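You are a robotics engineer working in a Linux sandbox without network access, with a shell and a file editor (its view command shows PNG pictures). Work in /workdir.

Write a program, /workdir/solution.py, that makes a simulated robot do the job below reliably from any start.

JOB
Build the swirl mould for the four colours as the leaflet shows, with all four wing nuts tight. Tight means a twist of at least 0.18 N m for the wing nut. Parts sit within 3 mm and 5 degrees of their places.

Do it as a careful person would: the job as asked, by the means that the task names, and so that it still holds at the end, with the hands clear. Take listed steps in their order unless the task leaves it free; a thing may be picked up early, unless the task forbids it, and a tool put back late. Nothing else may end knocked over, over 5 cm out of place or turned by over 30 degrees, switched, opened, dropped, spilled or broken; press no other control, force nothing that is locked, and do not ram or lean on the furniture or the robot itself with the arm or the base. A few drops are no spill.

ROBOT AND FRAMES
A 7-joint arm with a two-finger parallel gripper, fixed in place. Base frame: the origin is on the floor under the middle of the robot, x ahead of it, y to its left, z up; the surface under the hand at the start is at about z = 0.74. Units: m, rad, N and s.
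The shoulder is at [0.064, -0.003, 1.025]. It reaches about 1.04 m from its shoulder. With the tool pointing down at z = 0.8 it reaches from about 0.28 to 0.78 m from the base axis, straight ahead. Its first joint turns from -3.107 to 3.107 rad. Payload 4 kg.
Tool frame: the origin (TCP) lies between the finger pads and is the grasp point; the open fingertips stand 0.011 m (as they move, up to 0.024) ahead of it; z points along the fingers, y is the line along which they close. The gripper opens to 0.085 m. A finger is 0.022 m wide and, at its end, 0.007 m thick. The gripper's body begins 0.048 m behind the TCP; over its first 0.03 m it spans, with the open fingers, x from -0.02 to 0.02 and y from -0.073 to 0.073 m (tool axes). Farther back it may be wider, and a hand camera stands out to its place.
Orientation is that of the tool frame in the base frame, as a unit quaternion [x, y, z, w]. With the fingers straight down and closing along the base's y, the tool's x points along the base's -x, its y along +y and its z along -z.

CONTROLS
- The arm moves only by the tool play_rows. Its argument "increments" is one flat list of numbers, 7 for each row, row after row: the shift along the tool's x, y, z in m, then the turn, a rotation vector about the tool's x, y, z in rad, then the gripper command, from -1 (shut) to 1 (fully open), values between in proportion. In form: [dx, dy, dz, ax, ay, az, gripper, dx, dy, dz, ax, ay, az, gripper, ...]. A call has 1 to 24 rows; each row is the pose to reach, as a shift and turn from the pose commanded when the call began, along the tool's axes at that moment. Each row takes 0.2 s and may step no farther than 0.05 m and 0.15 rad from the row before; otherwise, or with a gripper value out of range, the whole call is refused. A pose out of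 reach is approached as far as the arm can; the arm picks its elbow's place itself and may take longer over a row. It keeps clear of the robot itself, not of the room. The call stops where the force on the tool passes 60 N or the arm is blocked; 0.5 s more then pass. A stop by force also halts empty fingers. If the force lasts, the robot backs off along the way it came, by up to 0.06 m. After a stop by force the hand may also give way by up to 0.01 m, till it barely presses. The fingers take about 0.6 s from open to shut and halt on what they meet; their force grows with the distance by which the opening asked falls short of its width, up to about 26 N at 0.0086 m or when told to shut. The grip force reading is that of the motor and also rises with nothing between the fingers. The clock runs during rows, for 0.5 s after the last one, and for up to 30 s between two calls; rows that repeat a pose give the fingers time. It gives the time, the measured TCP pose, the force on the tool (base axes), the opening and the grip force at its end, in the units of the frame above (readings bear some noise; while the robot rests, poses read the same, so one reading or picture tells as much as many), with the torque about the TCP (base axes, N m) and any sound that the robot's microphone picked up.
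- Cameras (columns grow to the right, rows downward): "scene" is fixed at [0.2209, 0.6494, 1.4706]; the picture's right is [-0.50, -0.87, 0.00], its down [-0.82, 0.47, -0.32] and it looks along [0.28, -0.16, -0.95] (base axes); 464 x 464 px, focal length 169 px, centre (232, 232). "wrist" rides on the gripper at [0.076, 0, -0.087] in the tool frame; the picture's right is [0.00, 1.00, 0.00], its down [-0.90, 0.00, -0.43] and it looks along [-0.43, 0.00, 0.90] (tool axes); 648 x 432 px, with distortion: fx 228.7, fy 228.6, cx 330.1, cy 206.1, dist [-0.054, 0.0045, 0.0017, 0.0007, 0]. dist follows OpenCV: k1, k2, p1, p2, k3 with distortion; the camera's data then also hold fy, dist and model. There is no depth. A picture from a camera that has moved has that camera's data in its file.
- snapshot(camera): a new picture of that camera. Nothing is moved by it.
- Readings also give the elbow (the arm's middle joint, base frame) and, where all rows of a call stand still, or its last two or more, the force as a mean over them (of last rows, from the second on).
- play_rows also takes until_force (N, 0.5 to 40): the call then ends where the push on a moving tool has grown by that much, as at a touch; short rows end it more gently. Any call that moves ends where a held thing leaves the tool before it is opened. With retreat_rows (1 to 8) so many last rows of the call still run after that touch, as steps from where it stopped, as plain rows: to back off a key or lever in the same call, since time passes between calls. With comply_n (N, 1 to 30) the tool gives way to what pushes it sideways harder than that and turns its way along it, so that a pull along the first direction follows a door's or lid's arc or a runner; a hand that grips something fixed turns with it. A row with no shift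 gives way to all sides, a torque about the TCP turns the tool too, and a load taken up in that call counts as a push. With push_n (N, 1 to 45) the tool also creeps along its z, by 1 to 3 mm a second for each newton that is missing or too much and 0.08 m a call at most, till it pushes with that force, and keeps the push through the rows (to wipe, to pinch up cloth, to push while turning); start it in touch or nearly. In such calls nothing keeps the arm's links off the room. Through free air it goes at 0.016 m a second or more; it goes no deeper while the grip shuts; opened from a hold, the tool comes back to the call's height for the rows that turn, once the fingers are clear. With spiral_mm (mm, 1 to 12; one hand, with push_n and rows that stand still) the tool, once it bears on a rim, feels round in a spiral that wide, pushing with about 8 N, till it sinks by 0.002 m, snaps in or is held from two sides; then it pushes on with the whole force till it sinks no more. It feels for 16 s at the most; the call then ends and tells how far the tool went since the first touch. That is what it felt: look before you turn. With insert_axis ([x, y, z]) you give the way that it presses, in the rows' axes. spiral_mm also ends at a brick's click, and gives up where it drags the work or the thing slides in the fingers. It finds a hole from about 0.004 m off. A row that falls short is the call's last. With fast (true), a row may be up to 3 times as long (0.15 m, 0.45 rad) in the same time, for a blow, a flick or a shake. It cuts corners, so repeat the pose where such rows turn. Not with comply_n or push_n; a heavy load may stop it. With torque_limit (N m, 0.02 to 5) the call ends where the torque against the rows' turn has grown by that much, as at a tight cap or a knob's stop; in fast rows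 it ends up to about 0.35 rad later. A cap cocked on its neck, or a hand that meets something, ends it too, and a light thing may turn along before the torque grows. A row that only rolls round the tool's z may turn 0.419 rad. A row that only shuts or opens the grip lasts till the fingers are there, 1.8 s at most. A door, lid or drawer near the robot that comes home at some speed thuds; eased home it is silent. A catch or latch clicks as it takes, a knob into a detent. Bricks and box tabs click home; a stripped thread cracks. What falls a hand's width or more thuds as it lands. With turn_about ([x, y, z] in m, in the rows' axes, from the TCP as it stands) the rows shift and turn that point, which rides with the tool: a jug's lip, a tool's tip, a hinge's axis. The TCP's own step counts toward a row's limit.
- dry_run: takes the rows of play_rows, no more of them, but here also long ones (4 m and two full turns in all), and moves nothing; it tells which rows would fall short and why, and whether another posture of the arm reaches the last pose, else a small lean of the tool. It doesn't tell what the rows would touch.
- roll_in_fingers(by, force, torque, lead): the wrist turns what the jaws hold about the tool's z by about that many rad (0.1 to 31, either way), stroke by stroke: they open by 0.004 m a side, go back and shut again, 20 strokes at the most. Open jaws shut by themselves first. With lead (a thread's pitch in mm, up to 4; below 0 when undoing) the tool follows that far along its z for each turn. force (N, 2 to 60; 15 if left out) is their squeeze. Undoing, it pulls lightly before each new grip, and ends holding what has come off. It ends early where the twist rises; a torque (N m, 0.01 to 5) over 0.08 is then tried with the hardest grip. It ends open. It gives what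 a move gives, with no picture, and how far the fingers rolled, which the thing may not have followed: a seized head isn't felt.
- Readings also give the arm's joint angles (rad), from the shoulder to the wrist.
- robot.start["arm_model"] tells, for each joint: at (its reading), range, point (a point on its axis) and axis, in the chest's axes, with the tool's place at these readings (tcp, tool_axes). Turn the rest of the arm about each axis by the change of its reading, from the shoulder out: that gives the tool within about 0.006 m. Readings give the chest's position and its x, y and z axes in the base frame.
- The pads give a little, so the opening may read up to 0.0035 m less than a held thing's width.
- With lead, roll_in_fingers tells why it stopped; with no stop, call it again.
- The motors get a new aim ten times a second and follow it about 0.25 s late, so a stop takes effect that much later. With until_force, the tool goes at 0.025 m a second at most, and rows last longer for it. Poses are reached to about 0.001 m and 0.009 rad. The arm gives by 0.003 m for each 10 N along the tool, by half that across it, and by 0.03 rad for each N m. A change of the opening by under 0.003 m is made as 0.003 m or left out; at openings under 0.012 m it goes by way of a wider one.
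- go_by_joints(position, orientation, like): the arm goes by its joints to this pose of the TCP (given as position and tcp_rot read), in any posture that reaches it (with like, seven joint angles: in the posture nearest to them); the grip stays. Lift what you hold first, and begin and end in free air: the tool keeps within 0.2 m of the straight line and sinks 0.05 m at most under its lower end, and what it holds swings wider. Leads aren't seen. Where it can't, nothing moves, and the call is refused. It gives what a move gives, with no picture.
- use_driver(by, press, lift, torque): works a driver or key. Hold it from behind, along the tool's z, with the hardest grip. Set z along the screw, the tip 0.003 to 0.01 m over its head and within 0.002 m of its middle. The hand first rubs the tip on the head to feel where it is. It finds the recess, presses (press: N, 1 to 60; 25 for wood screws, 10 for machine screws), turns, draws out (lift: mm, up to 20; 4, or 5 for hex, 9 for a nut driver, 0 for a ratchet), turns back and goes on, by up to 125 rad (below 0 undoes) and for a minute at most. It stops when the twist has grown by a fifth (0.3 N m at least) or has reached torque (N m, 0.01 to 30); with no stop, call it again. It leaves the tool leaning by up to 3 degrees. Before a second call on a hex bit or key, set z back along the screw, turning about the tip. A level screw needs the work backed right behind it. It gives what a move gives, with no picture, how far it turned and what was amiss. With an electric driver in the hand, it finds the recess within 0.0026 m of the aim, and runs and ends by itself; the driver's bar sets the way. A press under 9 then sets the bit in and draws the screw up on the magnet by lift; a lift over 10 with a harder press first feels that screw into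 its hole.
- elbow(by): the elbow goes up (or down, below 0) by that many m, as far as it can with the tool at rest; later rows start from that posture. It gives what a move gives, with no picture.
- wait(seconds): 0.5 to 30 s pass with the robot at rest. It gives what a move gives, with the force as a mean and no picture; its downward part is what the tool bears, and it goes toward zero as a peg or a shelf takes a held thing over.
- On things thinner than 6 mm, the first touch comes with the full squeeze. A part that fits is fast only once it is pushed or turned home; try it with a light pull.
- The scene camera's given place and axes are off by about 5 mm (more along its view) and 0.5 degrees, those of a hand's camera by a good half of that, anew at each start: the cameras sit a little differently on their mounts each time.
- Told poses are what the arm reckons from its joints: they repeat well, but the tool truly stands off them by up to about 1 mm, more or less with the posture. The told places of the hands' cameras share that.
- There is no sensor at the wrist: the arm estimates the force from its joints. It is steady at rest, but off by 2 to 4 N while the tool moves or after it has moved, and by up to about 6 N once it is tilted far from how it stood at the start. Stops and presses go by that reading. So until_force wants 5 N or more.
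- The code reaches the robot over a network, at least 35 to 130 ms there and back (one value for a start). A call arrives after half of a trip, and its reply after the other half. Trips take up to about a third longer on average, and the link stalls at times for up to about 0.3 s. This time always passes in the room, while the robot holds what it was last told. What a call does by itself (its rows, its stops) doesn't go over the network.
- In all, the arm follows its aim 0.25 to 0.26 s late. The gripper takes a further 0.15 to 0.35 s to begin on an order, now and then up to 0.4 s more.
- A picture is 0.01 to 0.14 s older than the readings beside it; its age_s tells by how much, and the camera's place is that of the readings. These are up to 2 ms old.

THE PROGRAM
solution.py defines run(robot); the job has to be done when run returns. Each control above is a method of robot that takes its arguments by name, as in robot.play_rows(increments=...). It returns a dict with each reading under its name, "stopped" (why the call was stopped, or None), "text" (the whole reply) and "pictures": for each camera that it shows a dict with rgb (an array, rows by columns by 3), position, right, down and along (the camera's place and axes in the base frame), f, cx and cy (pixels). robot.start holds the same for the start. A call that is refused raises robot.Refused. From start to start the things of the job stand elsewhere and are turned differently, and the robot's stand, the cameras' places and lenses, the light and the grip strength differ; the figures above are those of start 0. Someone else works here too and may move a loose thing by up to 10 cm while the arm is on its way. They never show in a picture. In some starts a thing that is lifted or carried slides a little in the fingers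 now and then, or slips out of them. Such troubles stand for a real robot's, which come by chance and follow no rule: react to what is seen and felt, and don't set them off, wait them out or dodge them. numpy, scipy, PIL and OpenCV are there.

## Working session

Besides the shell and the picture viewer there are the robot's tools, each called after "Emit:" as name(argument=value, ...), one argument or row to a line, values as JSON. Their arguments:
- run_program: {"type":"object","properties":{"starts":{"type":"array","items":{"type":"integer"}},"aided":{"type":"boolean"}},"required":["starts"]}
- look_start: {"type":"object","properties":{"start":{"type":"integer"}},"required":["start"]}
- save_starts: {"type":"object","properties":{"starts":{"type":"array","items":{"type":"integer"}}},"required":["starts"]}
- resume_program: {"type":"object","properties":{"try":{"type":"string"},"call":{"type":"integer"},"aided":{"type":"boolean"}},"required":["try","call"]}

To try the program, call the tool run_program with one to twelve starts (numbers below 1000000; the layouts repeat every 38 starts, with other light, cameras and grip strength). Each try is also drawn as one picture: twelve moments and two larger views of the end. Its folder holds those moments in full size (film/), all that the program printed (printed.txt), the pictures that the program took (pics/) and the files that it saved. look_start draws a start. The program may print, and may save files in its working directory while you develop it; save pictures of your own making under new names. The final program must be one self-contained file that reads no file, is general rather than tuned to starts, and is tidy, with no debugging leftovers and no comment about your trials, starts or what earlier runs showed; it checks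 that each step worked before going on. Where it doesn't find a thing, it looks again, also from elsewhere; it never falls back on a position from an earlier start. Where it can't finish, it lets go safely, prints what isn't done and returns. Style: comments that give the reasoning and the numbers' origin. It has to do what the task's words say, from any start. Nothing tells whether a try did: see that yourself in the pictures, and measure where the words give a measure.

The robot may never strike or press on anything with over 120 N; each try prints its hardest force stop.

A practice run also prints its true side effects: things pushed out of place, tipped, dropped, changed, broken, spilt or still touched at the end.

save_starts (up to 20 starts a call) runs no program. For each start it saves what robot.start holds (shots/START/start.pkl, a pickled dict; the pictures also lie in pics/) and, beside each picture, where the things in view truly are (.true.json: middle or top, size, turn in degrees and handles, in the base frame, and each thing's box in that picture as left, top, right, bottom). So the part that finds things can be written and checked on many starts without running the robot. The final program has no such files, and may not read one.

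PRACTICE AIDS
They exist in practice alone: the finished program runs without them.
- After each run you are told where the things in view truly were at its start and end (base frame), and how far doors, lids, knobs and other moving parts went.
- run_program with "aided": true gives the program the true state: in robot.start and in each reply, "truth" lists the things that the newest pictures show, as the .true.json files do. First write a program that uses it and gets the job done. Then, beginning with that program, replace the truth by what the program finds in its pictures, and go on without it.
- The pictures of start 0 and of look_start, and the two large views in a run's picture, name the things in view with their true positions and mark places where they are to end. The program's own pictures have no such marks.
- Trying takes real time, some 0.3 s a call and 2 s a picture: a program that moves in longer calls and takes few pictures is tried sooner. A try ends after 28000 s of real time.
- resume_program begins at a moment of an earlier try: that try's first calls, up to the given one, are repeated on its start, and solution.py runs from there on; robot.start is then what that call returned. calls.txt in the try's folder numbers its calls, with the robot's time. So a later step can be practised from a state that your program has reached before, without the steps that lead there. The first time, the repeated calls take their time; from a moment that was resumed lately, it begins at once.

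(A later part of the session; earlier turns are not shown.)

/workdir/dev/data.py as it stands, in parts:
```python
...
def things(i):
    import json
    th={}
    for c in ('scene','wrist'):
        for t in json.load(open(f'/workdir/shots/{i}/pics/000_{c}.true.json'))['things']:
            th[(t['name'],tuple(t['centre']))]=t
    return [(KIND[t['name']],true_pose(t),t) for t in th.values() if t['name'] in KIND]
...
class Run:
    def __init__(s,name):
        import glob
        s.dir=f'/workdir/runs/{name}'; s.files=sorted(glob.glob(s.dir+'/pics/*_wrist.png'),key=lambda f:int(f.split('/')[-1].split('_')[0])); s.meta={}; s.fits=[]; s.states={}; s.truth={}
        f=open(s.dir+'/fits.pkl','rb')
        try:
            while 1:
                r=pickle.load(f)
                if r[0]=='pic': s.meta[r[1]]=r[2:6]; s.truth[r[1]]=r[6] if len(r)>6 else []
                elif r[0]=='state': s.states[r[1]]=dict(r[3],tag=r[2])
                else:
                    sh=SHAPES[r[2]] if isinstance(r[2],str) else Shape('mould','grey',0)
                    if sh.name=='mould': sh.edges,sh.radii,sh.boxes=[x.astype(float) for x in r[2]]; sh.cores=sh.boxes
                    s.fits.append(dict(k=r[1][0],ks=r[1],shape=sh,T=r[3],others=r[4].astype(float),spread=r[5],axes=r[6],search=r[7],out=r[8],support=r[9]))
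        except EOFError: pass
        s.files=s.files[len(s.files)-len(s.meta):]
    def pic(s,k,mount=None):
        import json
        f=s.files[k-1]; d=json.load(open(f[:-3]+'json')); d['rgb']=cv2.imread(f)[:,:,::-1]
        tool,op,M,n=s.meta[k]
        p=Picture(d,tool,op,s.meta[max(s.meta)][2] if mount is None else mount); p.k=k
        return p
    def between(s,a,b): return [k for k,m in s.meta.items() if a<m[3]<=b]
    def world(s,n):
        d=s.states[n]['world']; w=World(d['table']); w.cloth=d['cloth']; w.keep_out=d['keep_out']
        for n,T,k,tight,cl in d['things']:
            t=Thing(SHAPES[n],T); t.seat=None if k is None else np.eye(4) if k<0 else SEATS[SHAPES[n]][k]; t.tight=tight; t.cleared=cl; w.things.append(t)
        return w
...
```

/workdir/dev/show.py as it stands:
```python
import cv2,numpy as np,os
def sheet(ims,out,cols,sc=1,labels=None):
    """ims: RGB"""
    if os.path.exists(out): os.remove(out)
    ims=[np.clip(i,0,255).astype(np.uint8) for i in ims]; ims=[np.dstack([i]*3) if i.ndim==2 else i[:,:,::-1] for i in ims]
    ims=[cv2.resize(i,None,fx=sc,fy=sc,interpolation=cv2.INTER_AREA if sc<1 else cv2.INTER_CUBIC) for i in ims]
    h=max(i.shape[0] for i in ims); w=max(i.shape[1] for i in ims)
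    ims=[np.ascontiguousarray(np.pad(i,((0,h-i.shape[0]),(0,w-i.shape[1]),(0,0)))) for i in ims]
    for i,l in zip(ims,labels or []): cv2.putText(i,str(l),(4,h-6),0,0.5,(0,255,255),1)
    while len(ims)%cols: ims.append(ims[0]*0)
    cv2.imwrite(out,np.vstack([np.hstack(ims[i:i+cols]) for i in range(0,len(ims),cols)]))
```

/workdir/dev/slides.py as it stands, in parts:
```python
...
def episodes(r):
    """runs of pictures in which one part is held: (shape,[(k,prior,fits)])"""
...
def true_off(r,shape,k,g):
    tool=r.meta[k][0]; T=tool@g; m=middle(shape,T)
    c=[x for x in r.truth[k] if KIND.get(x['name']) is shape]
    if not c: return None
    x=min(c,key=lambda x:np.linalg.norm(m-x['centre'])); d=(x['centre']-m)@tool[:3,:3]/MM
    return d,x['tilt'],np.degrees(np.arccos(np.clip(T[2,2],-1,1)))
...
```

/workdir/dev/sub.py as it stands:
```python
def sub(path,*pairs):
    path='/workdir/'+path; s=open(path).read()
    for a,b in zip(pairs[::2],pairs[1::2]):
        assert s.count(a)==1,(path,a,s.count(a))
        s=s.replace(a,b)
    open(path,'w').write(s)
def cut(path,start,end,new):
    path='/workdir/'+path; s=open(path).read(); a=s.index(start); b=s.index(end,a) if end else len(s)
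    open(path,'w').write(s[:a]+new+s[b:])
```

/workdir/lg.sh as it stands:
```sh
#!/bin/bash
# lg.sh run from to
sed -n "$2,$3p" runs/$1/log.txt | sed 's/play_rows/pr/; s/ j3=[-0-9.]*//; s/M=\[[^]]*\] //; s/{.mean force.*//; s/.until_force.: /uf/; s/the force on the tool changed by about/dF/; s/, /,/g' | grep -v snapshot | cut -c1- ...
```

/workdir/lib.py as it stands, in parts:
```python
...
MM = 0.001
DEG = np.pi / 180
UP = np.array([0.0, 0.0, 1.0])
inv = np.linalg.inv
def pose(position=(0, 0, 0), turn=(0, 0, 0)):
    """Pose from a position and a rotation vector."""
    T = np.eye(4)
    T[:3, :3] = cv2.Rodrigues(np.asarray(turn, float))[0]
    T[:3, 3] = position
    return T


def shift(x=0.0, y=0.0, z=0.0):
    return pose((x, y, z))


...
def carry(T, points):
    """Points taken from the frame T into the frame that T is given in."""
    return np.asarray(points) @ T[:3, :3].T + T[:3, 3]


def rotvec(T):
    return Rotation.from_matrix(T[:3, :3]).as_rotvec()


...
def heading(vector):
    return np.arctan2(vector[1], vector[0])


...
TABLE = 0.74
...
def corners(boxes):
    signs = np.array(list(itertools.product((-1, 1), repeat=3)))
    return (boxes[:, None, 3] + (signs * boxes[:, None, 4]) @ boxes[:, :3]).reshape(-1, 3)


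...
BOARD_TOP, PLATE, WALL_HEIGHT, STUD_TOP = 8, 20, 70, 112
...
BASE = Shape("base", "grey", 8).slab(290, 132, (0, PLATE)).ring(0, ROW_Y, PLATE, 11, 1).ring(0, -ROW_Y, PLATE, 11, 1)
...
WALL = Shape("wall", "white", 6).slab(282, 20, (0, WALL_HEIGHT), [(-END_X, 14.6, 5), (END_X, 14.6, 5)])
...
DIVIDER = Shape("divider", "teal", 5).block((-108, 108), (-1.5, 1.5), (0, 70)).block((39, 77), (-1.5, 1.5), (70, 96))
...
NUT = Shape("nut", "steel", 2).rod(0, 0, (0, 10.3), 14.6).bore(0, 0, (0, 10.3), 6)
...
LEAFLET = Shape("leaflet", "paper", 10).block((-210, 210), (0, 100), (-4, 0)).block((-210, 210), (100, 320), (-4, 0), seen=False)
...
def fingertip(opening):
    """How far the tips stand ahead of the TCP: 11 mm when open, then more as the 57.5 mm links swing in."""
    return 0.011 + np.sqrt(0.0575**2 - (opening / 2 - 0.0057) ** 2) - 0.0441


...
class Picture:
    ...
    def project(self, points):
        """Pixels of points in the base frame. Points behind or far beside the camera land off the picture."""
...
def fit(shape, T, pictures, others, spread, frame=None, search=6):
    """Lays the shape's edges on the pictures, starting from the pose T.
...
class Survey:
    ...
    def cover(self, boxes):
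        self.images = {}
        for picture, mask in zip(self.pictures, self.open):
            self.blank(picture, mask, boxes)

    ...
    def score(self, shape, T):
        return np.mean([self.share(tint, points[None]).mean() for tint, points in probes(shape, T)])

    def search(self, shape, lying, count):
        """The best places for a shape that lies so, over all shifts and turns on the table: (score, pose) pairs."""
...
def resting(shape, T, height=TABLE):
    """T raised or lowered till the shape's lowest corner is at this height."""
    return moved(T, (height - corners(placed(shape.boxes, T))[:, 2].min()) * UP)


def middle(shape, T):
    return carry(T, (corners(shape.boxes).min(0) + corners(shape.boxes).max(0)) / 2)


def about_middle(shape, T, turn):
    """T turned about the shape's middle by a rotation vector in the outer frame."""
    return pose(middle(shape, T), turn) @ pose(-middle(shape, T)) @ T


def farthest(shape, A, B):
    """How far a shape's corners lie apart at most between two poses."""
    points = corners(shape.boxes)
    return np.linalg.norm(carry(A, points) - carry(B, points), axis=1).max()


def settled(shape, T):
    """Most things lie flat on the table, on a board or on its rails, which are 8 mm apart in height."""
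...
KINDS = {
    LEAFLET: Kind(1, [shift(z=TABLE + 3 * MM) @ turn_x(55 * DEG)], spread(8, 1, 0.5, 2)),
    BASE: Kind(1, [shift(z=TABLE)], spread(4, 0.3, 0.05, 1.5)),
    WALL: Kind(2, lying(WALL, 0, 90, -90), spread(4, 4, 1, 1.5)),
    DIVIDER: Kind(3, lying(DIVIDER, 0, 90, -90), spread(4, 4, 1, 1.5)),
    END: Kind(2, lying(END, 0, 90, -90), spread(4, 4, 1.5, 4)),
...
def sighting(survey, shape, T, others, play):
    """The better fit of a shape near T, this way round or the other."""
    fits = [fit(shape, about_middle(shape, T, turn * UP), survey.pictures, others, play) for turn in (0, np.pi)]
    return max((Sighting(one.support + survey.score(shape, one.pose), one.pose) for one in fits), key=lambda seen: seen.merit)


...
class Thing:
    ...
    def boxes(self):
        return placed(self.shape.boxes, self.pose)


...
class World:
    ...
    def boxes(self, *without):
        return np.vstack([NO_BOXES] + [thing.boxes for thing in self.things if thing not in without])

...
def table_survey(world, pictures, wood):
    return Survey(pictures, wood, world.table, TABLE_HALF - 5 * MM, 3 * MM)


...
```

```bash
cd /workdir/dev; python - <<'E'
from sub import *
sub('dev/data.py',"sorted(glob.glob(s.dir+'/pics/*_wrist.png'))","sorted(glob.glob(s.dir+'/pics/*_wrist.png'),key=lambda f:int(f.split('/')[-1].split('_')[0]))")
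E
cat > tmp.py <<'E'
from data import *
r=Run('023_start52')
fs=[f for f in r.fits if f['shape'] is NUT and f['search']==3]
for f in fs[3:9]:
    T=f['out']; S=settled(NUT,T)
    axis = T[:3, np.argmax(np.abs(T[2, :3]))]
    flat = about_middle(NUT, T, np.cross(axis * np.sign(axis[2]), UP))
    level = (flat[2, 3] - resting(NUT, flat)[2, 3]) / (BOARD_TOP * MM)
    fl2=resting(NUT, flat, TABLE + max(0, round(level)) * BOARD_TOP * MM)
    print(f['k'],f['support'],T[2,:],level,farthest(NUT,T,fl2),S[2,:])
E
OMP_NUM_THREADS=1 python tmp.py
```

```text
142 0.7627906976744186 [-0.192 -0.981 -0.018  0.754] 0.8404058483740678 0.0047763630837923355 [-0.192 -0.981 -0.018  0.754]
146 0.6517241379310345 [ 0.008  0.884 -0.467  0.758] 0.7757302902227509 0.006602021958662621 [ 0.008  0.884 -0.467  0.758]
150 0.7028112449799196 [-0.168  0.985  0.046  0.754] 0.8675639890423081 0.003975016171428267 [-0.168  0.985  0.046  0.754]
154 0.7073170731707317 [-0.169  0.984  0.053  0.753] 0.8092383194886199 0.004453576260822167 [-0.169  0.984  0.053  0.753]
158 0.7701612903225806 [-0.186  0.982  0.033  0.753] 0.8019927227071316 0.00481452525999113 [-0.186  0.982  0.033  0.753]
162 0.7287581699346405 [0.165 0.986 0.    0.754] 0.8016156660493184 0.004457353470271476 [0.165 0.986 0.    0.754]
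```

```bash
cd /workdir; for r in 022_start48 023_start55 023_start52 023_start41 023_start49 022_start38 022_start39 022_start40; do echo "## $r takes: $(grep -c '^=== take' runs/$r/log.txt)"; grep -n 'left the tool' runs/$r/log.txt | grep '#' | cut -c1-160 | sed 's/M=\[[^]]*\] //'; done
```

```text
## 022_start48 takes: 2
71:#62 play_rows 22  t=122.8 p=[0.4169, 0.513, 0.9382] F=[-1.4, 1.3, 0.5] op=0.0 ff=25.6 j3=0.164 stopped in row 14: the held thing left t
## 023_start55 takes: 10
120:#76 play_rows 4  t=150.5 p=[0.2297, 0.5708, 0.8465] F=[-1.8, 1.7, -1.0] op=0.0 ff=31.6 j3=-0.18 stopped in row 4: the held thing lef
2599:#1291 play_rows 11  t=1800.0 p=[0.3025, 0.5582, 1.0505] F=[-1.3, 1.7, 1.4] op=0.0 ff=33.3 j3=-0.152 stopped in row 8: the held thin
## 023_start52 takes: 96
1678:#1010 play_rows 24  t=1812.5 p=[0.136, 0.601, 0.9] F=[-0.7, -2.7, -2.4] op=0.0 ff=19.3 j3=-0.368 stopped in row 5: the held thing lef
1943:#1209 play_rows 24  t=2194.3 p=[0.2698, 0.5295, 0.9007] F=[0.9, -1.1, -1.6] op=0.0 ff=19.8 j3=0.01 stopped in row 12: the held thing l
2472:#1585 play_rows 4  t=2888.9 p=[0.4538, 0.2681, 0.8082] F=[3.6, -2.8, -1.3] op=0.0 ff=28.7 j3=-0.222 stopped in row 4: the held thing l
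2740:#1779 play_rows 10  t=3252.7 p=[0.4785, 0.2508, 0.9114] F=[3.1, -1.5, -1.8] op=0.0 ff=26.7 j3=-0.379 stopped in row 4: the held thing
2924:#1921 play_rows 4  t=3531.4 p=[0.4647, 0.2513, 0.8057] F=[2.7, -0.9, -1.6] op=0.0 ff=28.8 j3=-0.223 stopped in row 4: the held thing 
2978:#1965 play_rows 24  t=3632.5 p=[0.134, 0.6179, 0.9092] F=[3.7, -0.7, -0.4] op=0.0 ff=29.3 j3=0.628 stopped in row 21: the held thing 
3298:#2196 play_rows 4  t=4063.1 p=[0.4783, 0.2513, 0.8074] F=[3.1, -4.4, -0.5] op=0.0 ff=28.6 j3=-0.325 stopped in row 4: the held thing l
## 023_start41 takes: 9
## 023_start49 takes: 1
## 022_start38 takes: 16
## 022_start39 takes: 14
## 022_start40 takes: 6
```

```bash
cd /workdir; grep -n '^===' runs/023_start55/log.txt | grep -v -E 'STEP|BACK|ROUND' | cut -c1-120 | head -60; echo; grep -n '^===' runs/023_start49/log.txt | grep -v -E 'STEP|BACK|ROUND' | cut -c1-120 | head -24
```

```text
34:=== STOCK complete
44:=== holds wall 41 err=[0.5, -0.3, 0.0] tilt 0/0 yaw 42.0/42.0
45:=== take wall lean 0 0 w 0.02 open 0.042 0.042 cost 0.0
88:=== haul [0.036 0.061]
89:=== take wall lean 0 0 w 0.02 open 0.042 0.042 cost 0.0
112:=== holds wall 35 err=[-0.6, -0.1, 0.0] tilt 0/0 yaw -133.0/-133.4
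113:=== take wall lean 0 0 w 0.02 open 0.042 0.042 cost 0.0
121:=== TROUBLE the arm did not get where it should (stopped in row 4: the held thing left the tool; the commanded pose 
155:=== STOCK complete
165:=== holds wall 35 err=[-0.4, -0.4, 0.0] tilt 0/0 yaw -133.0/-133.1
166:=== take wall lean 0 0 w 0.02 open 0.042 0.042 cost 0.0
223:=== holds pin 120 err=[0.6, 0.6, 0.0] tilt 0/0 yaw -48.0/-119.8
224:=== take pin lean 0 0 w 0.01 open 0.032 0.032 cost 0.0
274:=== holds pin 116 err=[0.3, -0.4, 0.0] tilt 0/0 yaw -48.0/130.2
275:=== take pin lean 0 0 w 0.01 open 0.032 0.032 cost 0.0
328:=== holds end 36 err=[0.2, 0.9, 0.0] tilt 0/0 yaw 42.0/41.9
329:=== take end lean 0 0 w 0.012 open 0.034 0.034 cost 0.0
382:=== holds end 47 err=[0.5, 0.2, 0.0] tilt 0/0 yaw 42.0/42.0
383:=== take end lean 0 0 w 0.012 open 0.034 0.034 cost 0.04
438:=== holds divider 32 err=[0.0, -0.5, 0.0] tilt 0/0 yaw -135.0/-135.0
439:=== take divider lean 10 10 w 0.003 open 0.025 0.025 cost 0.06
627:=== TROUBLE the divider does not go in
659:=== STOCK complete
866:=== TROUBLE the divider does not go in
900:=== STOCK complete
951:=== holds divider 20 err=[1.2, 0.6, 0.0] tilt 0/0 yaw 45.0/45.0
952:=== take divider lean 10 10 w 0.003 open 0.025 0.025 cost 0.37
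1129:=== TROUBLE the divider does not go in
1162:=== STOCK complete
1383:=== TROUBLE the divider does not go in
1415:=== STOCK complete
1628:=== TROUBLE the divider does not go in
1661:=== STOCK complete
1850:=== TROUBLE the divider does not go in
1882:=== STOCK complete
2077:=== TROUBLE the divider does not go in
2109:=== STOCK complete
2329:=== TROUBLE the divider does not go in
2361:=== STOCK complete
2574:=== TROUBLE the divider does not go in
2600:=== TROUBLE the arm did not get where it should (stopped in row 8: the held thing left the tool; the commanded pose

34:=== STOCK wall:1 nut:3
42:=== holds comb 100 err=[-0.3, -0.3, 0.0] tilt 0/0 yaw -85.0/94.6
43:=== take comb lean 0 27 w 0.022 open 0.044 0.044 cost 0.65
52:=== set_down [128.1, 533.2, 753.0] [-23.0, 17.7, -73.5]
54:=== TROUBLE the arm did not get where it should (it fell short)
59:=== TROUBLE the arm did not get where it should (it fell short)
90:=== STOCK wall:1 end:1
95:=== TROUBLE the comb has moved in the fingers
129:=== STOCK wall:1
134:=== TROUBLE the comb has moved in the fingers
165:=== STOCK wall:1
170:=== TROUBLE the comb has moved in the fingers
203:=== STOCK wall:1 end:1
208:=== TROUBLE the comb has moved in the fingers
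240:=== STOCK wall:1 end:1
245:=== TROUBLE the comb has moved in the fingers
278:=== STOCK wall:1 end:1
283:=== TROUBLE the comb has moved in the fingers
```

```bash
cd /workdir/dev; cat show.py; cat > tmp.py <<'E'
from data import *
from slides import *
ims=[]
for name in ('023_start55','023_start41','023_start52'):
    r=Run(name)
    E=[L for s,L in episodes(r) if s is DIVIDER]
    for L in E[:2]:
        k,g=L[0]; p=r.pic(k); print(name,k,np.round(g[:3,3]*1000),np.round(rotvec(g)/DEG),true_off(r,DIVIDER,k,g))
        im=cv2.resize(p.rgb[:,250:410],None,fx=2,fy=2,interpolation=cv2.INTER_CUBIC).clip(0,255).astype(np.uint8)
        pts=np.array([(-108,0), (108, 0), (108, 70), (77, 70), (77, 92), (73, 96), (43, 96), (39, 92), (39, 70), (-108, 70)])
        for i,(x,z) in enumerate(pts):
            u=p.project(carry(p.tool@g,np.array([x,0,z])*MM)); u=(u-(250,0)+0.5)*2-0.5
            if 0<u[1]<864: cv2.line(im,(int(u[0])+14,int(u[1])),(int(u[0])+40,int(u[1])),(255,255,0),1); cv2.putText(im,str(i),(int(u[0])+42,int(u[1])+4),0,0.4,(255,255,0))
        ims.append(im)
cv2.imwrite('/tmp/a.png',np.hstack(ims)[:,:,::-1])
E
OMP_NUM_THREADS=1 python tmp.py
```

```text
import cv2,numpy as np,os
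def sheet(ims,out,cols,sc=1,labels=None):
    """ims: RGB"""
    if os.path.exists(out): os.remove(out)
    ims=[np.clip(i,0,255).astype(np.uint8) for i in ims]; ims=[np.dstack([i]*3) if i.ndim==2 else i[:,:,::-1] for i in ims]
    ims=[cv2.resize(i,None,fx=sc,fy=sc,interpolation=cv2.INTER_AREA if sc<1 else cv2.INTER_CUBIC) for i in ims]
    h=max(i.shape[0] for i in ims); w=max(i.shape[1] for i in ims)
    ims=[np.ascontiguousarray(np.pad(i,((0,h-i.shape[0]),(0,w-i.shape[1]),(0,0)))) for i in ims]
    for i,l in zip(ims,labels or []): cv2.putText(i,str(l),(4,h-6),0,0.5,(0,255,255),1)
    while len(ims)%cols: ims.append(ims[0]*0)
    cv2.imwrite(out,np.vstack([np.hstack(ims[i:i+cols]) for i in range(0,len(ims),cols)]))
023_start55 85 [-42.   0. 106.] [179.   0. -16.] (array([2.236, 0.154, 4.872]), 4, np.float64(0.3036453891933503))
023_start55 166 [72.  0. 85.] [   0. -170.   -0.] (array([0.606, 0.496, 0.359]), 0, np.float64(0.39662973618855274))
023_start41 72 [58.  0. 97.] [  -0. -180.    0.] (array([-0.324,  0.292, -0.251]), 0, np.float64(0.14704248458850863))
023_start52 74 [58. -0. 98.] [   0. -180.   -0.] (array([ 0.827, -0.338,  0.494]), 0, np.float64(0.11901281123927338))
023_start52 90 [-71.  -0.  85.] [-179.   -0.  -15.] (array([ 0.55 , -0.051,  0.103]), 0, np.float64(0.3084701805809447))
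```

View /tmp/a.png

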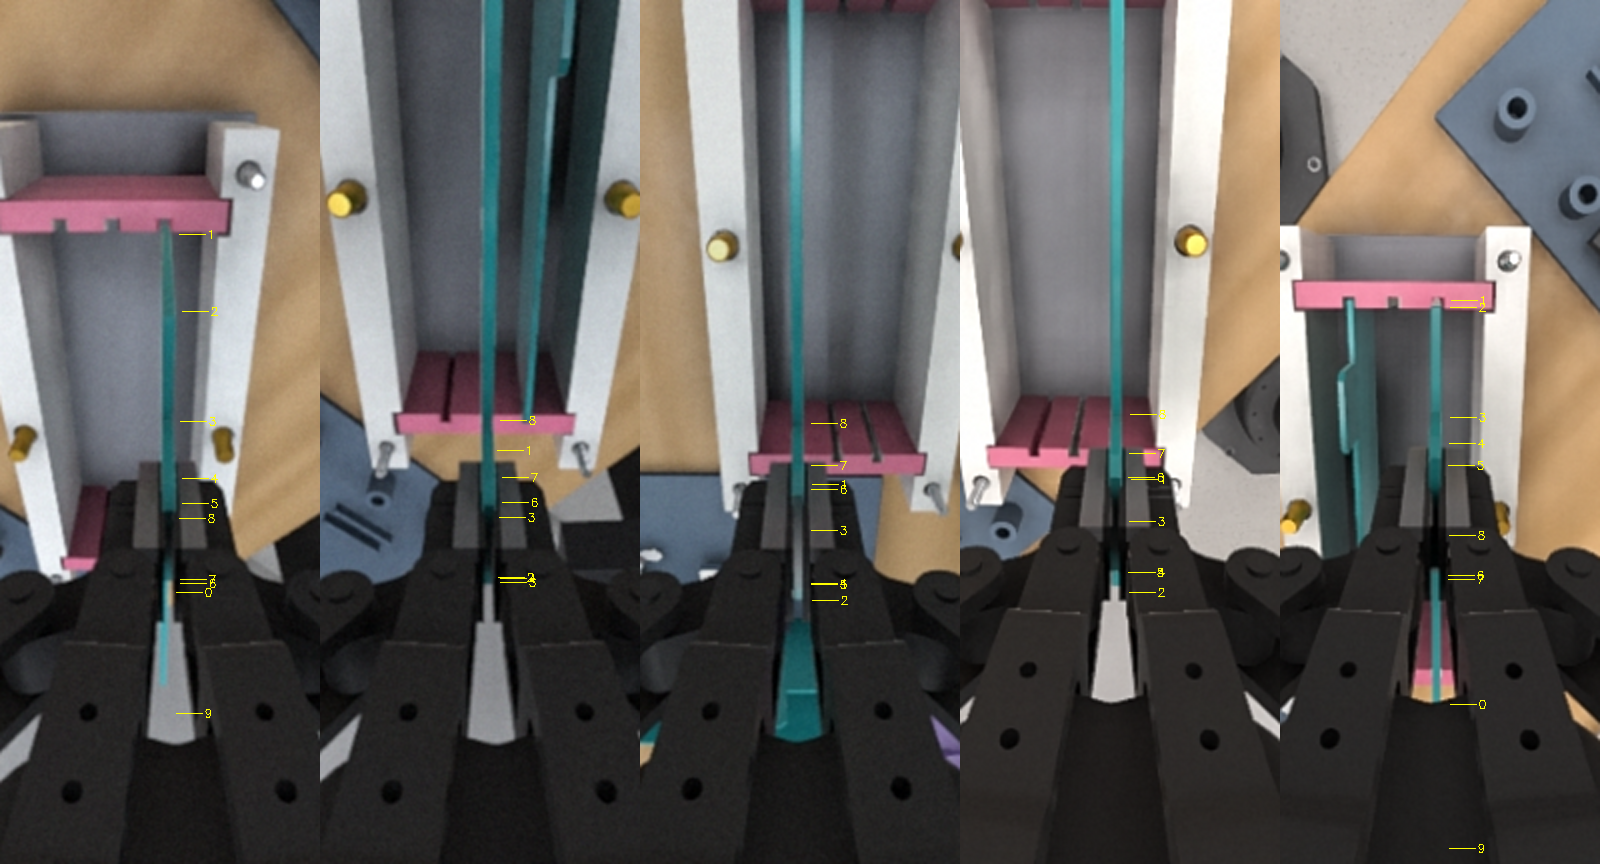

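```bash
cd /workdir/dev; cat > tmp.py <<'E'
from data import *
for i in range(38):
    th=things(i)
    print(i,' '.join(f"{s.name}:{t['tilt']}@{t['centre'][2]*1000-740:.0f}" for s,T,t in th if t['tilt']>1 and s is not LEAFLET and not (s is NUT and t['tilt']==90)), '| n90:',sum(s is NUT and t['tilt']==90 for s,T,t in th),'n0:',sum(s is NUT and t['tilt']<2 for s,T,t in th),end=' ;; ' if i%2==0 else '\n')
E
OMP_NUM_THREADS=1 python tmp.py; cd ..; ./lg.sh 023_start49 42 62 150
```

```text
0 wall:6@42 | n90: 3 n0: 0 ;; 1 wall:3@40 | n90: 3 n0: 0
2 wall:7@42 | n90: 3 n0: 1 ;; 3 wall:3@41 | n90: 1 n0: 0
4 wall:3@41 | n90: 2 n0: 0 ;; 5  | n90: 3 n0: 0
6  | n90: 2 n0: 1 ;; 7  | n90: 2 n0: 1
8 wall:8@43 | n90: 3 n0: 0 ;; 9  | n90: 2 n0: 1
10  | n90: 2 n0: 1 ;; 11 wall:90@10 | n90: 3 n0: 0
12  | n90: 2 n0: 0 ;; 13  | n90: 3 n0: 0
14 wall:7@43 nut:105@7 | n90: 1 n0: 1 ;; 15 wall:3@41 | n90: 2 n0: 1
16  | n90: 1 n0: 0 ;; 17 nut:96@7 | n90: 2 n0: 0
18  | n90: 3 n0: 0 ;; 19 nut:128@8 | n90: 1 n0: 1
20  | n90: 2 n0: 1 ;; 21  | n90: 3 n0: 0
22  | n90: 3 n0: 1 ;; 23  | n90: 3 n0: 0
24  | n90: 2 n0: 1 ;; 25 wall:2@40 | n90: 2 n0: 1
26  | n90: 3 n0: 0 ;; 27 wall:3@40 | n90: 2 n0: 1
28 wall:3@40 comb:11@21 | n90: 3 n0: 0 ;; 29  | n90: 3 n0: 0
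30 wall:5@40 | n90: 2 n0: 1 ;; 31 wall:3@40 nut:113@7 | n90: 1 n0: 0
32  | n90: 3 n0: 0 ;; 33 nut:114@10 | n90: 1 n0: 1
34  | n90: 2 n0: 1 ;; 35 wall:4@41 comb:90@11 nut:82@9 | n90: 2 n0: 0
36 wall:4@40 comb:7@18 | n90: 4 n0: 0 ;; 37  | n90: 2 n0: 1
=== holds comb 100 err=[-0.3,-0.3,0.0] tilt 0/0 yaw -85.0/94.6
=== take comb lean 0 27 w 0.022 open 0.044 0.044 cost 0.65
#37 pr 13  t=90.0 p=[0.3507,0.3846,0.8418] F=[0.1,0.5,2.4] op=0.0445 ff=0.2  
#38 elbow 0 {'by': 0.2} t=91.2 p=[0.3513,0.3839,0.8423] F=[0.4,0.5,0.0] op=0.0445 ff=0.0  {'out of reach,approached as far as the arm can': 'row 1'}
   fit comb p16 n=116 s=0.94 d=[0.1,0.1,-0.0] [0.0,0.0,0.2]
#40 pr 1  t=92.2 p=[0.3522,0.3835,0.8177] F=[1.0,2.1,1.3] op=0.0445 ff=0.0  
#41 pr 6 {uf7} t=94.2 p=[0.3511,0.3835,0.7826] F=[0.5,0.2,1.6] op=0.0445 ff=0.0  
#42 pr 5  t=96.4 p=[0.352,0.3834,0.7831] F=[-0.1,-1.0,1.4] op=0.022 ff=24.0  
#43 pr 4  t=97.8 p=[0.3517,0.3831,0.8175] F=[1.6,1.5,0.7] op=0.022 ff=23.5  
=== set_down [128.1,533.2,753.0] [-23.0,17.7,-73.5]
#44 pr 16  t=101.7 p=[0.1414,0.5374,0.8323] F=[-6.2,-3.6,15.3] op=0.0224 ff=23.9  
=== TROUBLE the arm did not get where it should (it fell short)
=== BACK call 44
#45 pr 9  t=104.1 p=[0.1466,0.537,0.954] F=[1.1,1.6,-0.5] op=0.0224 ff=23.6  
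=== ROUND call 45
#46 pr 18  t=108.3 p=[0.0549,0.4182,1.0423] F=[2.0,1.6,1.3] op=0.0224 ff=24.1  
=== TROUBLE the arm did not get where it should (it fell short)
=== BACK call 46
=== ROUND call 46
#47 pr 5  t=109.9 p=[0.0599,0.4197,1.0498] F=[2.0,2.7,-1.3] op=0.0224 ff=23.9  
```

View /workdir/runs/023_start49/pics/000_wrist.png

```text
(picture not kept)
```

```bash
cd /workdir/dev; cat > tmp.py <<'E'
from data import *
import time
r=Run('023_start49')
n=min(k for k,s in r.states.items() if s['tag']=='step'); w=r.world(n); print(n)
for t in w.things: print(t.shape.name,np.round(middle(t.shape,t.pose)*1000),np.round(t.pose[2,:3],2),round(heading(t.pose[:3,0])/DEG))
ks=r.between(0,n); tr={}
for k in ks:
    for x in r.truth[k]: tr[x['name'],tuple(np.round(x['centre'],2))]=x
for x in tr.values():
    if x['name'] in('long mould wall','wing nut'): print(x['name'],x['centre'],x['tilt'],x['yaw'])
pics=[r.pic(k) for k in ks[1:]]
wood=r.states[n]['wood']
sv=table_survey(w,pics,wood)
others=w.boxes(*[t for t in w.things if t.shape not in (BASE,LEAFLET)]); sv.cover(others)
for T in KINDS[WALL].poses:
    for sc,G in sv.search(WALL,T,4):
        s=sighting(sv,WALL,G,others,KINDS[WALL].spread)
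        print(round(sc,2),np.round(middle(WALL,G)*1000),np.round(G[2,:3],1),round(heading(G[:3,0])/DEG),'->',round(s.merit,2),round(sv.score(WALL,s.pose),2),np.round(middle(WALL,s.pose)*1000),np.round(s.pose[2,:3],2))
E
OMP_NUM_THREADS=1 python tmp.py
```

```text
31
base [554. 466. 795.] [-0.  0.  1.] 136
leaflet [707. 630. 874.] [0.   0.82 0.58] -46
wall [154. 713. 750.] [-0. -1. -0.] -136
divider [705. 132. 796.] [ 0. -0.  1.] 48
divider [734. 107. 796.] [-0. -0.  1.] -132
divider [762.  82. 796.] [ 0. -0.  1.] 48
end [323. 593. 783.] [0. 0. 1.] 44
end [216. 489. 783.] [ 0. -0.  1.] 44
pin [272. 460. 798.] [-0.  0.  1.] -90
pin [230. 418. 798.] [ 0. -0.  1.] -90
comb [352. 384. 754.] [ 0. -0.  1.] 95
bar [660. 265. 760.] [ 0. -0.  1.] 49
bar [709. 222. 760.] [-0. -0.  1.] -132
nut [426. 252. 747.] [ 0.  1. -0.] -145
nut [527. 253. 747.] [ 0.  1. -0.] -103
nut [410. 173. 747.] [-0.  1.  0.] -51
divider board [685. 149. 752.] [-0. -0.  1.] -41
wall board [246. 566. 756.] [ 0. -0.  1.] -46
long mould wall [0.155, 0.713, 0.75] 90 44.0
long mould wall [0.225, 0.588, 0.783] 0 44.0
wing nut [0.426, 0.253, 0.747] 90 -146.0
wing nut [0.664, 0.132, 0.755] 90 -145.0
wing nut [0.41, 0.172, 0.747] 90 -52.0
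wing nut [0.527, 0.254, 0.747] 90 -102.0
0.63 [225. 586. 779.] [0. 0. 1.] 44 -> 1.55 0.73 [225. 588. 782.] [0. 0. 1.]
0.61 [230. 590. 779.] [-0. -0.  1.] -136 -> 1.54 0.73 [225. 588. 782.] [0. 0. 1.]
0.56 [255. 616. 779.] [0. 0. 1.] 44 -> 1.14 0.61 [252. 614. 783.] [0. 0. 1.]
0.55 [272. 633. 779.] [0. 0. 1.] 44 -> 1.05 0.59 [268. 630. 783.] [0.   0.01 1.  ]
0.68 [156. 711. 754.] [ 0.  1. -0.] 45 -> 1.38 0.72 [154. 713. 749.] [ 0.    1.   -0.02]
0.67 [152. 706. 754.] [-0.  1.  0.] -135 -> 1.38 0.72 [154. 713. 749.] [ 0.    1.   -0.02]
0.65 [171. 725. 754.] [ 0.  1. -0.] 44 -> 1.22 0.66 [172. 730. 749.] [-0.01  1.   -0.02]
0.64 [127. 685. 754.] [-0.  1.  0.] -136 -> 1.19 0.67 [127. 686. 749.] [-0.    1.    0.02]
0.74 [156. 710. 754.] [-0. -1. -0.] -136 -> 1.58 0.77 [154. 713. 749.] [-0.   -1.   -0.02]
0.67 [161. 715. 754.] [ 0. -1.  0.] 44 -> 1.6 0.78 [154. 713. 749.] [-0.   -1.   -0.02]
0.67 [141. 696. 754.] [-0. -1. -0.] -135 -> 1.31 0.69 [138. 696. 749.] [-0.   -1.    0.02]
0.66 [182. 736. 754.] [-0. -1. -0.] -136 -> 1.29 0.68 [181. 738. 749.] [ 0.   -1.   -0.02]
```

```bash
cd /workdir/dev; cat > tmp.py <<'E'
from data import *
for name in ('022_start38','022_start39','022_start40','023_start41','023_start52'):
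    r=Run(name)
    fs=[f for f in r.fits if f['shape'] is NUT and f['search']==3]
    print(name,[(f['k'],round(np.degrees(np.arcsin(f['out'][2,0]))),round(np.degrees(np.arccos(f['out'][2,2]))),round(middle(NUT,f['out'])[2]*1000-740,1)) for f in fs[:5]+fs[5::8]])
r=Run('023_start52'); fs=[f for f in r.fits if f['shape'] is NUT and f['search']==3]
ims=[]
for f in (fs[0],fs[2],fs[4],fs[5]):
    for k in f['ks']:
        p=r.pic(k); u=p.project(middle(NUT,f['out'])).astype(int); sc=4
        im=cv2.resize(p.rgb,None,fx=sc,fy=sc,interpolation=cv2.INTER_CUBIC).clip(0,255).astype(np.uint8)
        ims.append(im[(u[1]-35)*sc:(u[1]+35)*sc,(u[0]-40)*sc:(u[0]+40)*sc].copy())
sheet(ims,'/tmp/a.png',4)
E
OMP_NUM_THREADS=1 python tmp.py | sed 's/np.float64//g'
```

```text
022_start38 [(38, 0, 92, (9.6))]
022_start39 [(14, 1, 90, (7.5))]
022_start40 []
023_start41 []
023_start52 [(14, -1, 91, (5.9)), (128, 1, 1, (16.0)), (138, 9, 106, (5.5)), (142, -11, 91, (14.0)), (146, 0, 118, (13.5)), (150, -10, 87, (14.2)), (182, 12, 90, (14.4)), (214, -10, 89, (14.0)), (246, 0, 118, (13.6)), (289, -10, 90, (14.1)), (332, 12, 90, (6.1)), (364, 10, 90, (6.1)), (407, -12, 90, (6.1)), (461, 11, 91, (6.1)), (515, 11, 90, (6.0))]
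```

View /tmp/a.png

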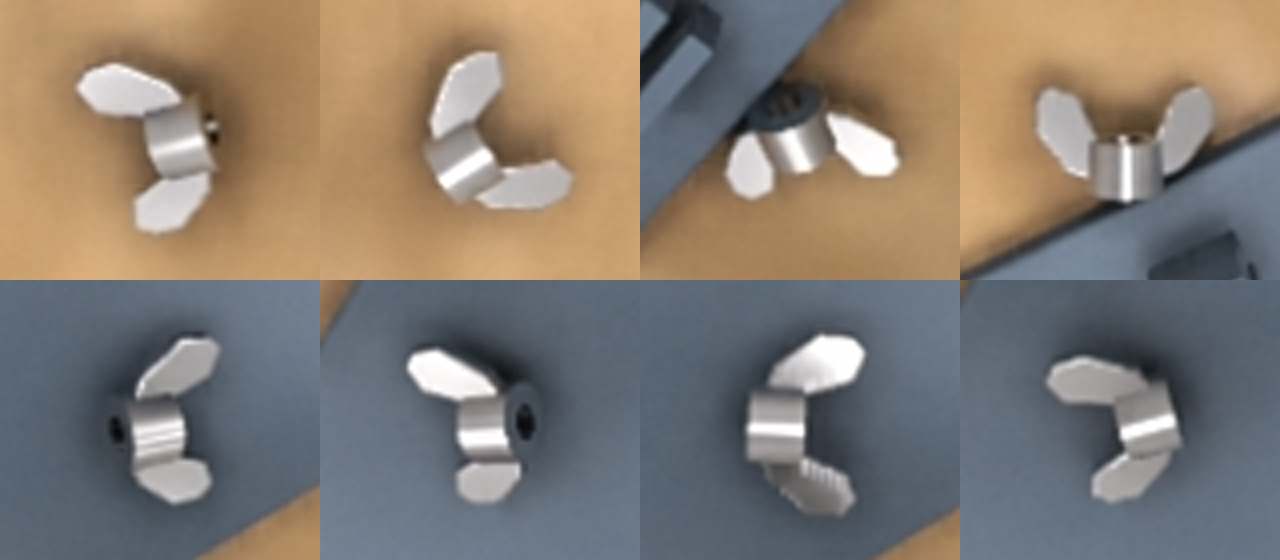

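```bash
cd /workdir/dev; cat > t_held.py <<'E'
from data import *
from slides import episodes
import time
rng=np.random.default_rng(1)
def est(shape,p,taken,others,margin):
    pads_at = p.tool @ shift(z=fingertip(p.opening) - 8 * MM)
    def attempt(g,slide, turn, search):
        return fit(shape, p.tool @ g, [p], others, [slide * MM, 0.3 * MM, slide * MM, 0.4 * DEG, turn * DEG, 0.4 * DEG], pads_at, search)
    a,b=attempt(taken,0.6,0.3,4),attempt(taken,3,3,14)
    return a,b
def foot_err(shape,A,B):
    P=corners(shape.boxes); a,b=carry(A,P),carry(B,P); low=a[:,2]<a[:,2].min()+0.01
    d=(a-b)[low]; return np.hypot(d[:,0],d[:,1]).max()*1000,np.abs(d[:,2]).max()*1000
res={}
for name in sys.argv[1:]:
    r=Run(name)
    for shape,L in episodes(r):
        if shape in (DIVIDER,NUT) or len(L)<2: continue
        k,g=L[0]; p=r.pic(k); others=[f for f in r.fits if f['k']==k][0]['others']
        a0,b0=est(shape,p,g,others,0); row=[f'{shape.name} s{a0.support:.2f} wide{b0.support-a0.support:+.2f} '+'%.1f/%.1f'%foot_err(shape,a0.pose,b0.pose)]
        for _ in range(4):
            c=shift(z=fingertip(p.opening)-8*MM); D=c@pose((rng.normal()*1.5*MM,0,-abs(rng.normal())*4*MM),(0,rng.normal()*4*DEG,0))@inv(c)
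            a,b=est(shape,p,D@g,others,0)
            row.append('%.0f/%.0f'%foot_err(shape,a0.pose,p.tool@D@g)+f' {a.support:.2f}{b.support-a.support:+.2f} '+'%.1f/%.1f'%foot_err(shape,a0.pose,b.pose))
        print(' | '.join(row))
E
OMP_NUM_THREADS=1 python t_held.py 022_start38 023_start52
```

```text
wall s0.72 wide+0.08 0.2/2.9 | 2/6 0.52+0.29 0.1/3.0 | 0/7 0.48+0.33 0.4/3.4 | 1/5 0.63+0.15 0.3/3.1 | 2/6 0.66+0.15 0.1/2.4
wall s0.87 wide+0.00 0.0/0.1 | 3/5 0.73+0.13 0.2/0.9 | 0/3 0.85+0.02 0.1/0.4 | 1/1 0.77+0.10 0.1/0.4 | 2/15 0.46+0.39 0.2/0.6
pin s0.78 wide+0.00 0.9/2.1 | 5/8 0.60-0.02 4.9/6.2 | 1/1 0.68+0.11 0.6/2.1 | 1/5 0.69+0.04 0.1/1.3 | 8/3 0.57+0.23 0.3/0.2
pin s0.85 wide-0.03 0.6/2.3 | 0/6 0.59-0.02 1.6/7.1 | 5/5 0.60+0.18 2.9/1.2 | 1/4 0.74+0.10 0.2/0.2 | 3/0 0.79+0.05 0.6/1.9
end s0.76 wide+0.06 0.6/0.7 | 2/4 0.75+0.09 0.8/1.0 | 3/4 0.75+0.11 0.5/0.7 | 5/7 0.44+0.37 0.9/1.1 | 1/6 0.68+0.16 0.7/0.9
end s0.82 wide-0.01 0.1/0.4 | 4/4 0.68+0.08 0.1/0.8 | 4/2 0.70+0.09 0.1/0.6 | 6/8 0.66+0.07 0.1/1.6 | 1/6 0.63+0.20 0.2/1.1
comb s0.74 wide+0.01 0.0/0.1 | 1/4 0.74+0.03 0.1/0.3 | 2/5 0.36+0.34 0.3/0.6 | 1/4 0.61+0.14 0.1/0.0 | 2/10 0.51+0.15 0.1/0.8
bar s0.60 wide+0.00 0.0/0.2 | 1/5 0.39+0.21 0.1/0.3 | 0/4 0.52+0.09 0.0/0.2 | 1/1 0.60-0.01 0.1/0.2 | 3/14 0.39+0.15 0.8/5.3
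bar s0.81 wide+0.02 0.3/0.7 | 2/10 0.46+0.35 0.1/0.4 | 1/9 0.39+0.43 0.4/1.0 | 1/11 0.56+0.27 0.6/1.3 | 3/7 0.41+0.38 0.3/0.8
wall s0.78 wide+0.00 0.8/2.7 | 1/8 0.64+0.16 0.5/2.0 | 3/9 0.50+0.29 1.4/4.0 | 2/7 0.66+0.14 0.5/1.6 | 2/11 0.42+0.40 0.3/1.1
wall s0.74 wide+0.02 1.5/1.9 | 8/31 0.54+0.15 2.5/14.9 | 3/20 0.31+0.40 1.7/12.7 | 5/11 0.63+0.14 1.8/3.9 | 1/8 0.49+0.26 1.5/1.8
pin s0.73 wide+0.03 0.9/2.0 | 2/1 0.71+0.05 0.8/1.6 | 8/2 0.70+0.10 6.5/1.3 | 7/5 0.68+0.09 7.1/1.3 | 2/1 0.73+0.03 0.7/1.2
pin s0.80 wide+0.05 1.2/2.6 | 1/2 0.78+0.05 0.8/1.4 | 7/2 0.70+0.03 4.1/0.5 | 6/3 0.68+0.04 4.1/0.8 | 10/3 0.67+0.17 6.4/3.3
end s0.81 wide+0.02 0.4/1.1 | 10/8 0.69+0.08 9.5/6.3 | 1/5 0.62+0.25 0.0/0.7 | 2/3 0.74+0.05 4.0/2.8 | 1/9 0.53+0.26 0.3/0.2
end s0.80 wide+0.09 1.0/1.1 | 1/2 0.81+0.08 1.1/1.1 | 1/1 0.79+0.11 1.0/1.1 | 4/6 0.61+0.26 1.1/1.0 | 4/8 0.56+0.34 0.9/1.0
comb s0.86 wide+0.00 0.2/0.5 | 1/5 0.57+0.27 0.4/0.9 | 3/8 0.44+0.40 0.3/0.7 | 4/6 0.66+0.18 0.5/1.2 | 3/6 0.58+0.25 0.2/0.4
bar s0.56 wide+0.18 0.4/4.2 | 1/12 0.27+0.30 0.4/3.0 | 3/5 0.31+0.44 0.3/3.2 | 2/13 0.38+0.29 0.2/1.9 | 3/7 0.40+0.34 0.4/3.6
bar s0.68 wide+0.15 0.4/3.9 | 2/6 0.51+0.33 0.5/4.6 | 2/7 0.32+0.51 0.4/3.7 | 0/5 0.29+0.53 0.4/3.8 | 2/6 0.49+0.34 0.4/4.4
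```

```bash
cd /workdir/dev; OMP_NUM_THREADS=1 python slides.py 023_start52 023_start55 023_start41 022_start38 022_start39 022_start40 2>&1 | cut -c1-150 | head -50
```

```text
023_start52
   nut 1 p141:[0,0,-2]t2
   nut 1 p149:[0,1,-2]t1
   nut 1 p153:[0,0,-1]t5
   nut 1 p157:[-1,0,-2]t5
   nut 1 p161:[0,2,-2]t1
   nut 1 p165:[0,1,-2]t4
   nut 1 p173:[0,0,-2]t5
   nut 1 p177:[0,2,-1]t1
   nut 1 p181:[0,1,-2]t2
   nut 1 p189:[0,1,-1]t4
   nut 1 p193:[0,2,-2]t2
   nut 1 p201:[0,-1,-1]t5
   nut 1 p221:[-1,0,-1]t5
   nut 1 p225:[-1,0,-1]t5
   nut 1 p229:[0,2,-2]t1
   nut 1 p233:[0,2,-2]t3
   nut 1 p241:[0,1,-1]t3
   nut 1 p245:[-1,2,-2]t0
   nut 1 p272:[0,-1,-2]t3
   nut 1 p280:[0,-2,-2]t1
   nut 1 p311:[-1,0,-2]t4
   nut 1 p319:[1,0,-1]t5
   nut 1 p343:[-1,1,-1]t5
   nut 1 p363:[0,1,-2]t0
   nut 1 p394:[0,0,-1]t4
   nut 1 p402:[3,1,-1]t1
   nut 1 p406:[-1,1,-2]t5
   nut 1 p414:[0,0,-2]t5
   nut 1 p418:[-1,1,-1]t4
   nut 1 p464:[0,0,-1]t5
   nut 1 p506:[1,0,-2]t3
   nut 1 p514:[-1,1,-1]t5
   nut 1 p522:[0,1,-1]t4
023_start55
   divider 53 p85:[2,0,5]t4 p94:[3,0,6]t6 p101:[5,1,7]t6 p105:[6,0,8]t1 p119:[10,0,12]t13 p120:[9,0,12]t5 p123:[11,0,13]t6
   divider 183 p166:[1,0,0]t0 p177:[1,0,-4]t3 p185:[1,0,-2]t1 p199:[-1,0,3]t3 p200:[-2,0,7]t6 p203:[-3,0,9]t8 p206:[-4,1,11]t10
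023_start41
   pin 5 p47:[1,0,0]t0
   divider 196 p72:[0,0,0]t0 p80:[6,0,-17]t15 p96:[6,0,-20]t18 p118:[6,0,-22]t19 p149:[6,0,-23]t16 p151:[7,0,-26]t18 p162:[6,0,-27]t18
022_start38
   wall 8 p47:[0,0,2]t1
022_start39
   wall 8 p32:[0,0,3]t0
022_start40
```

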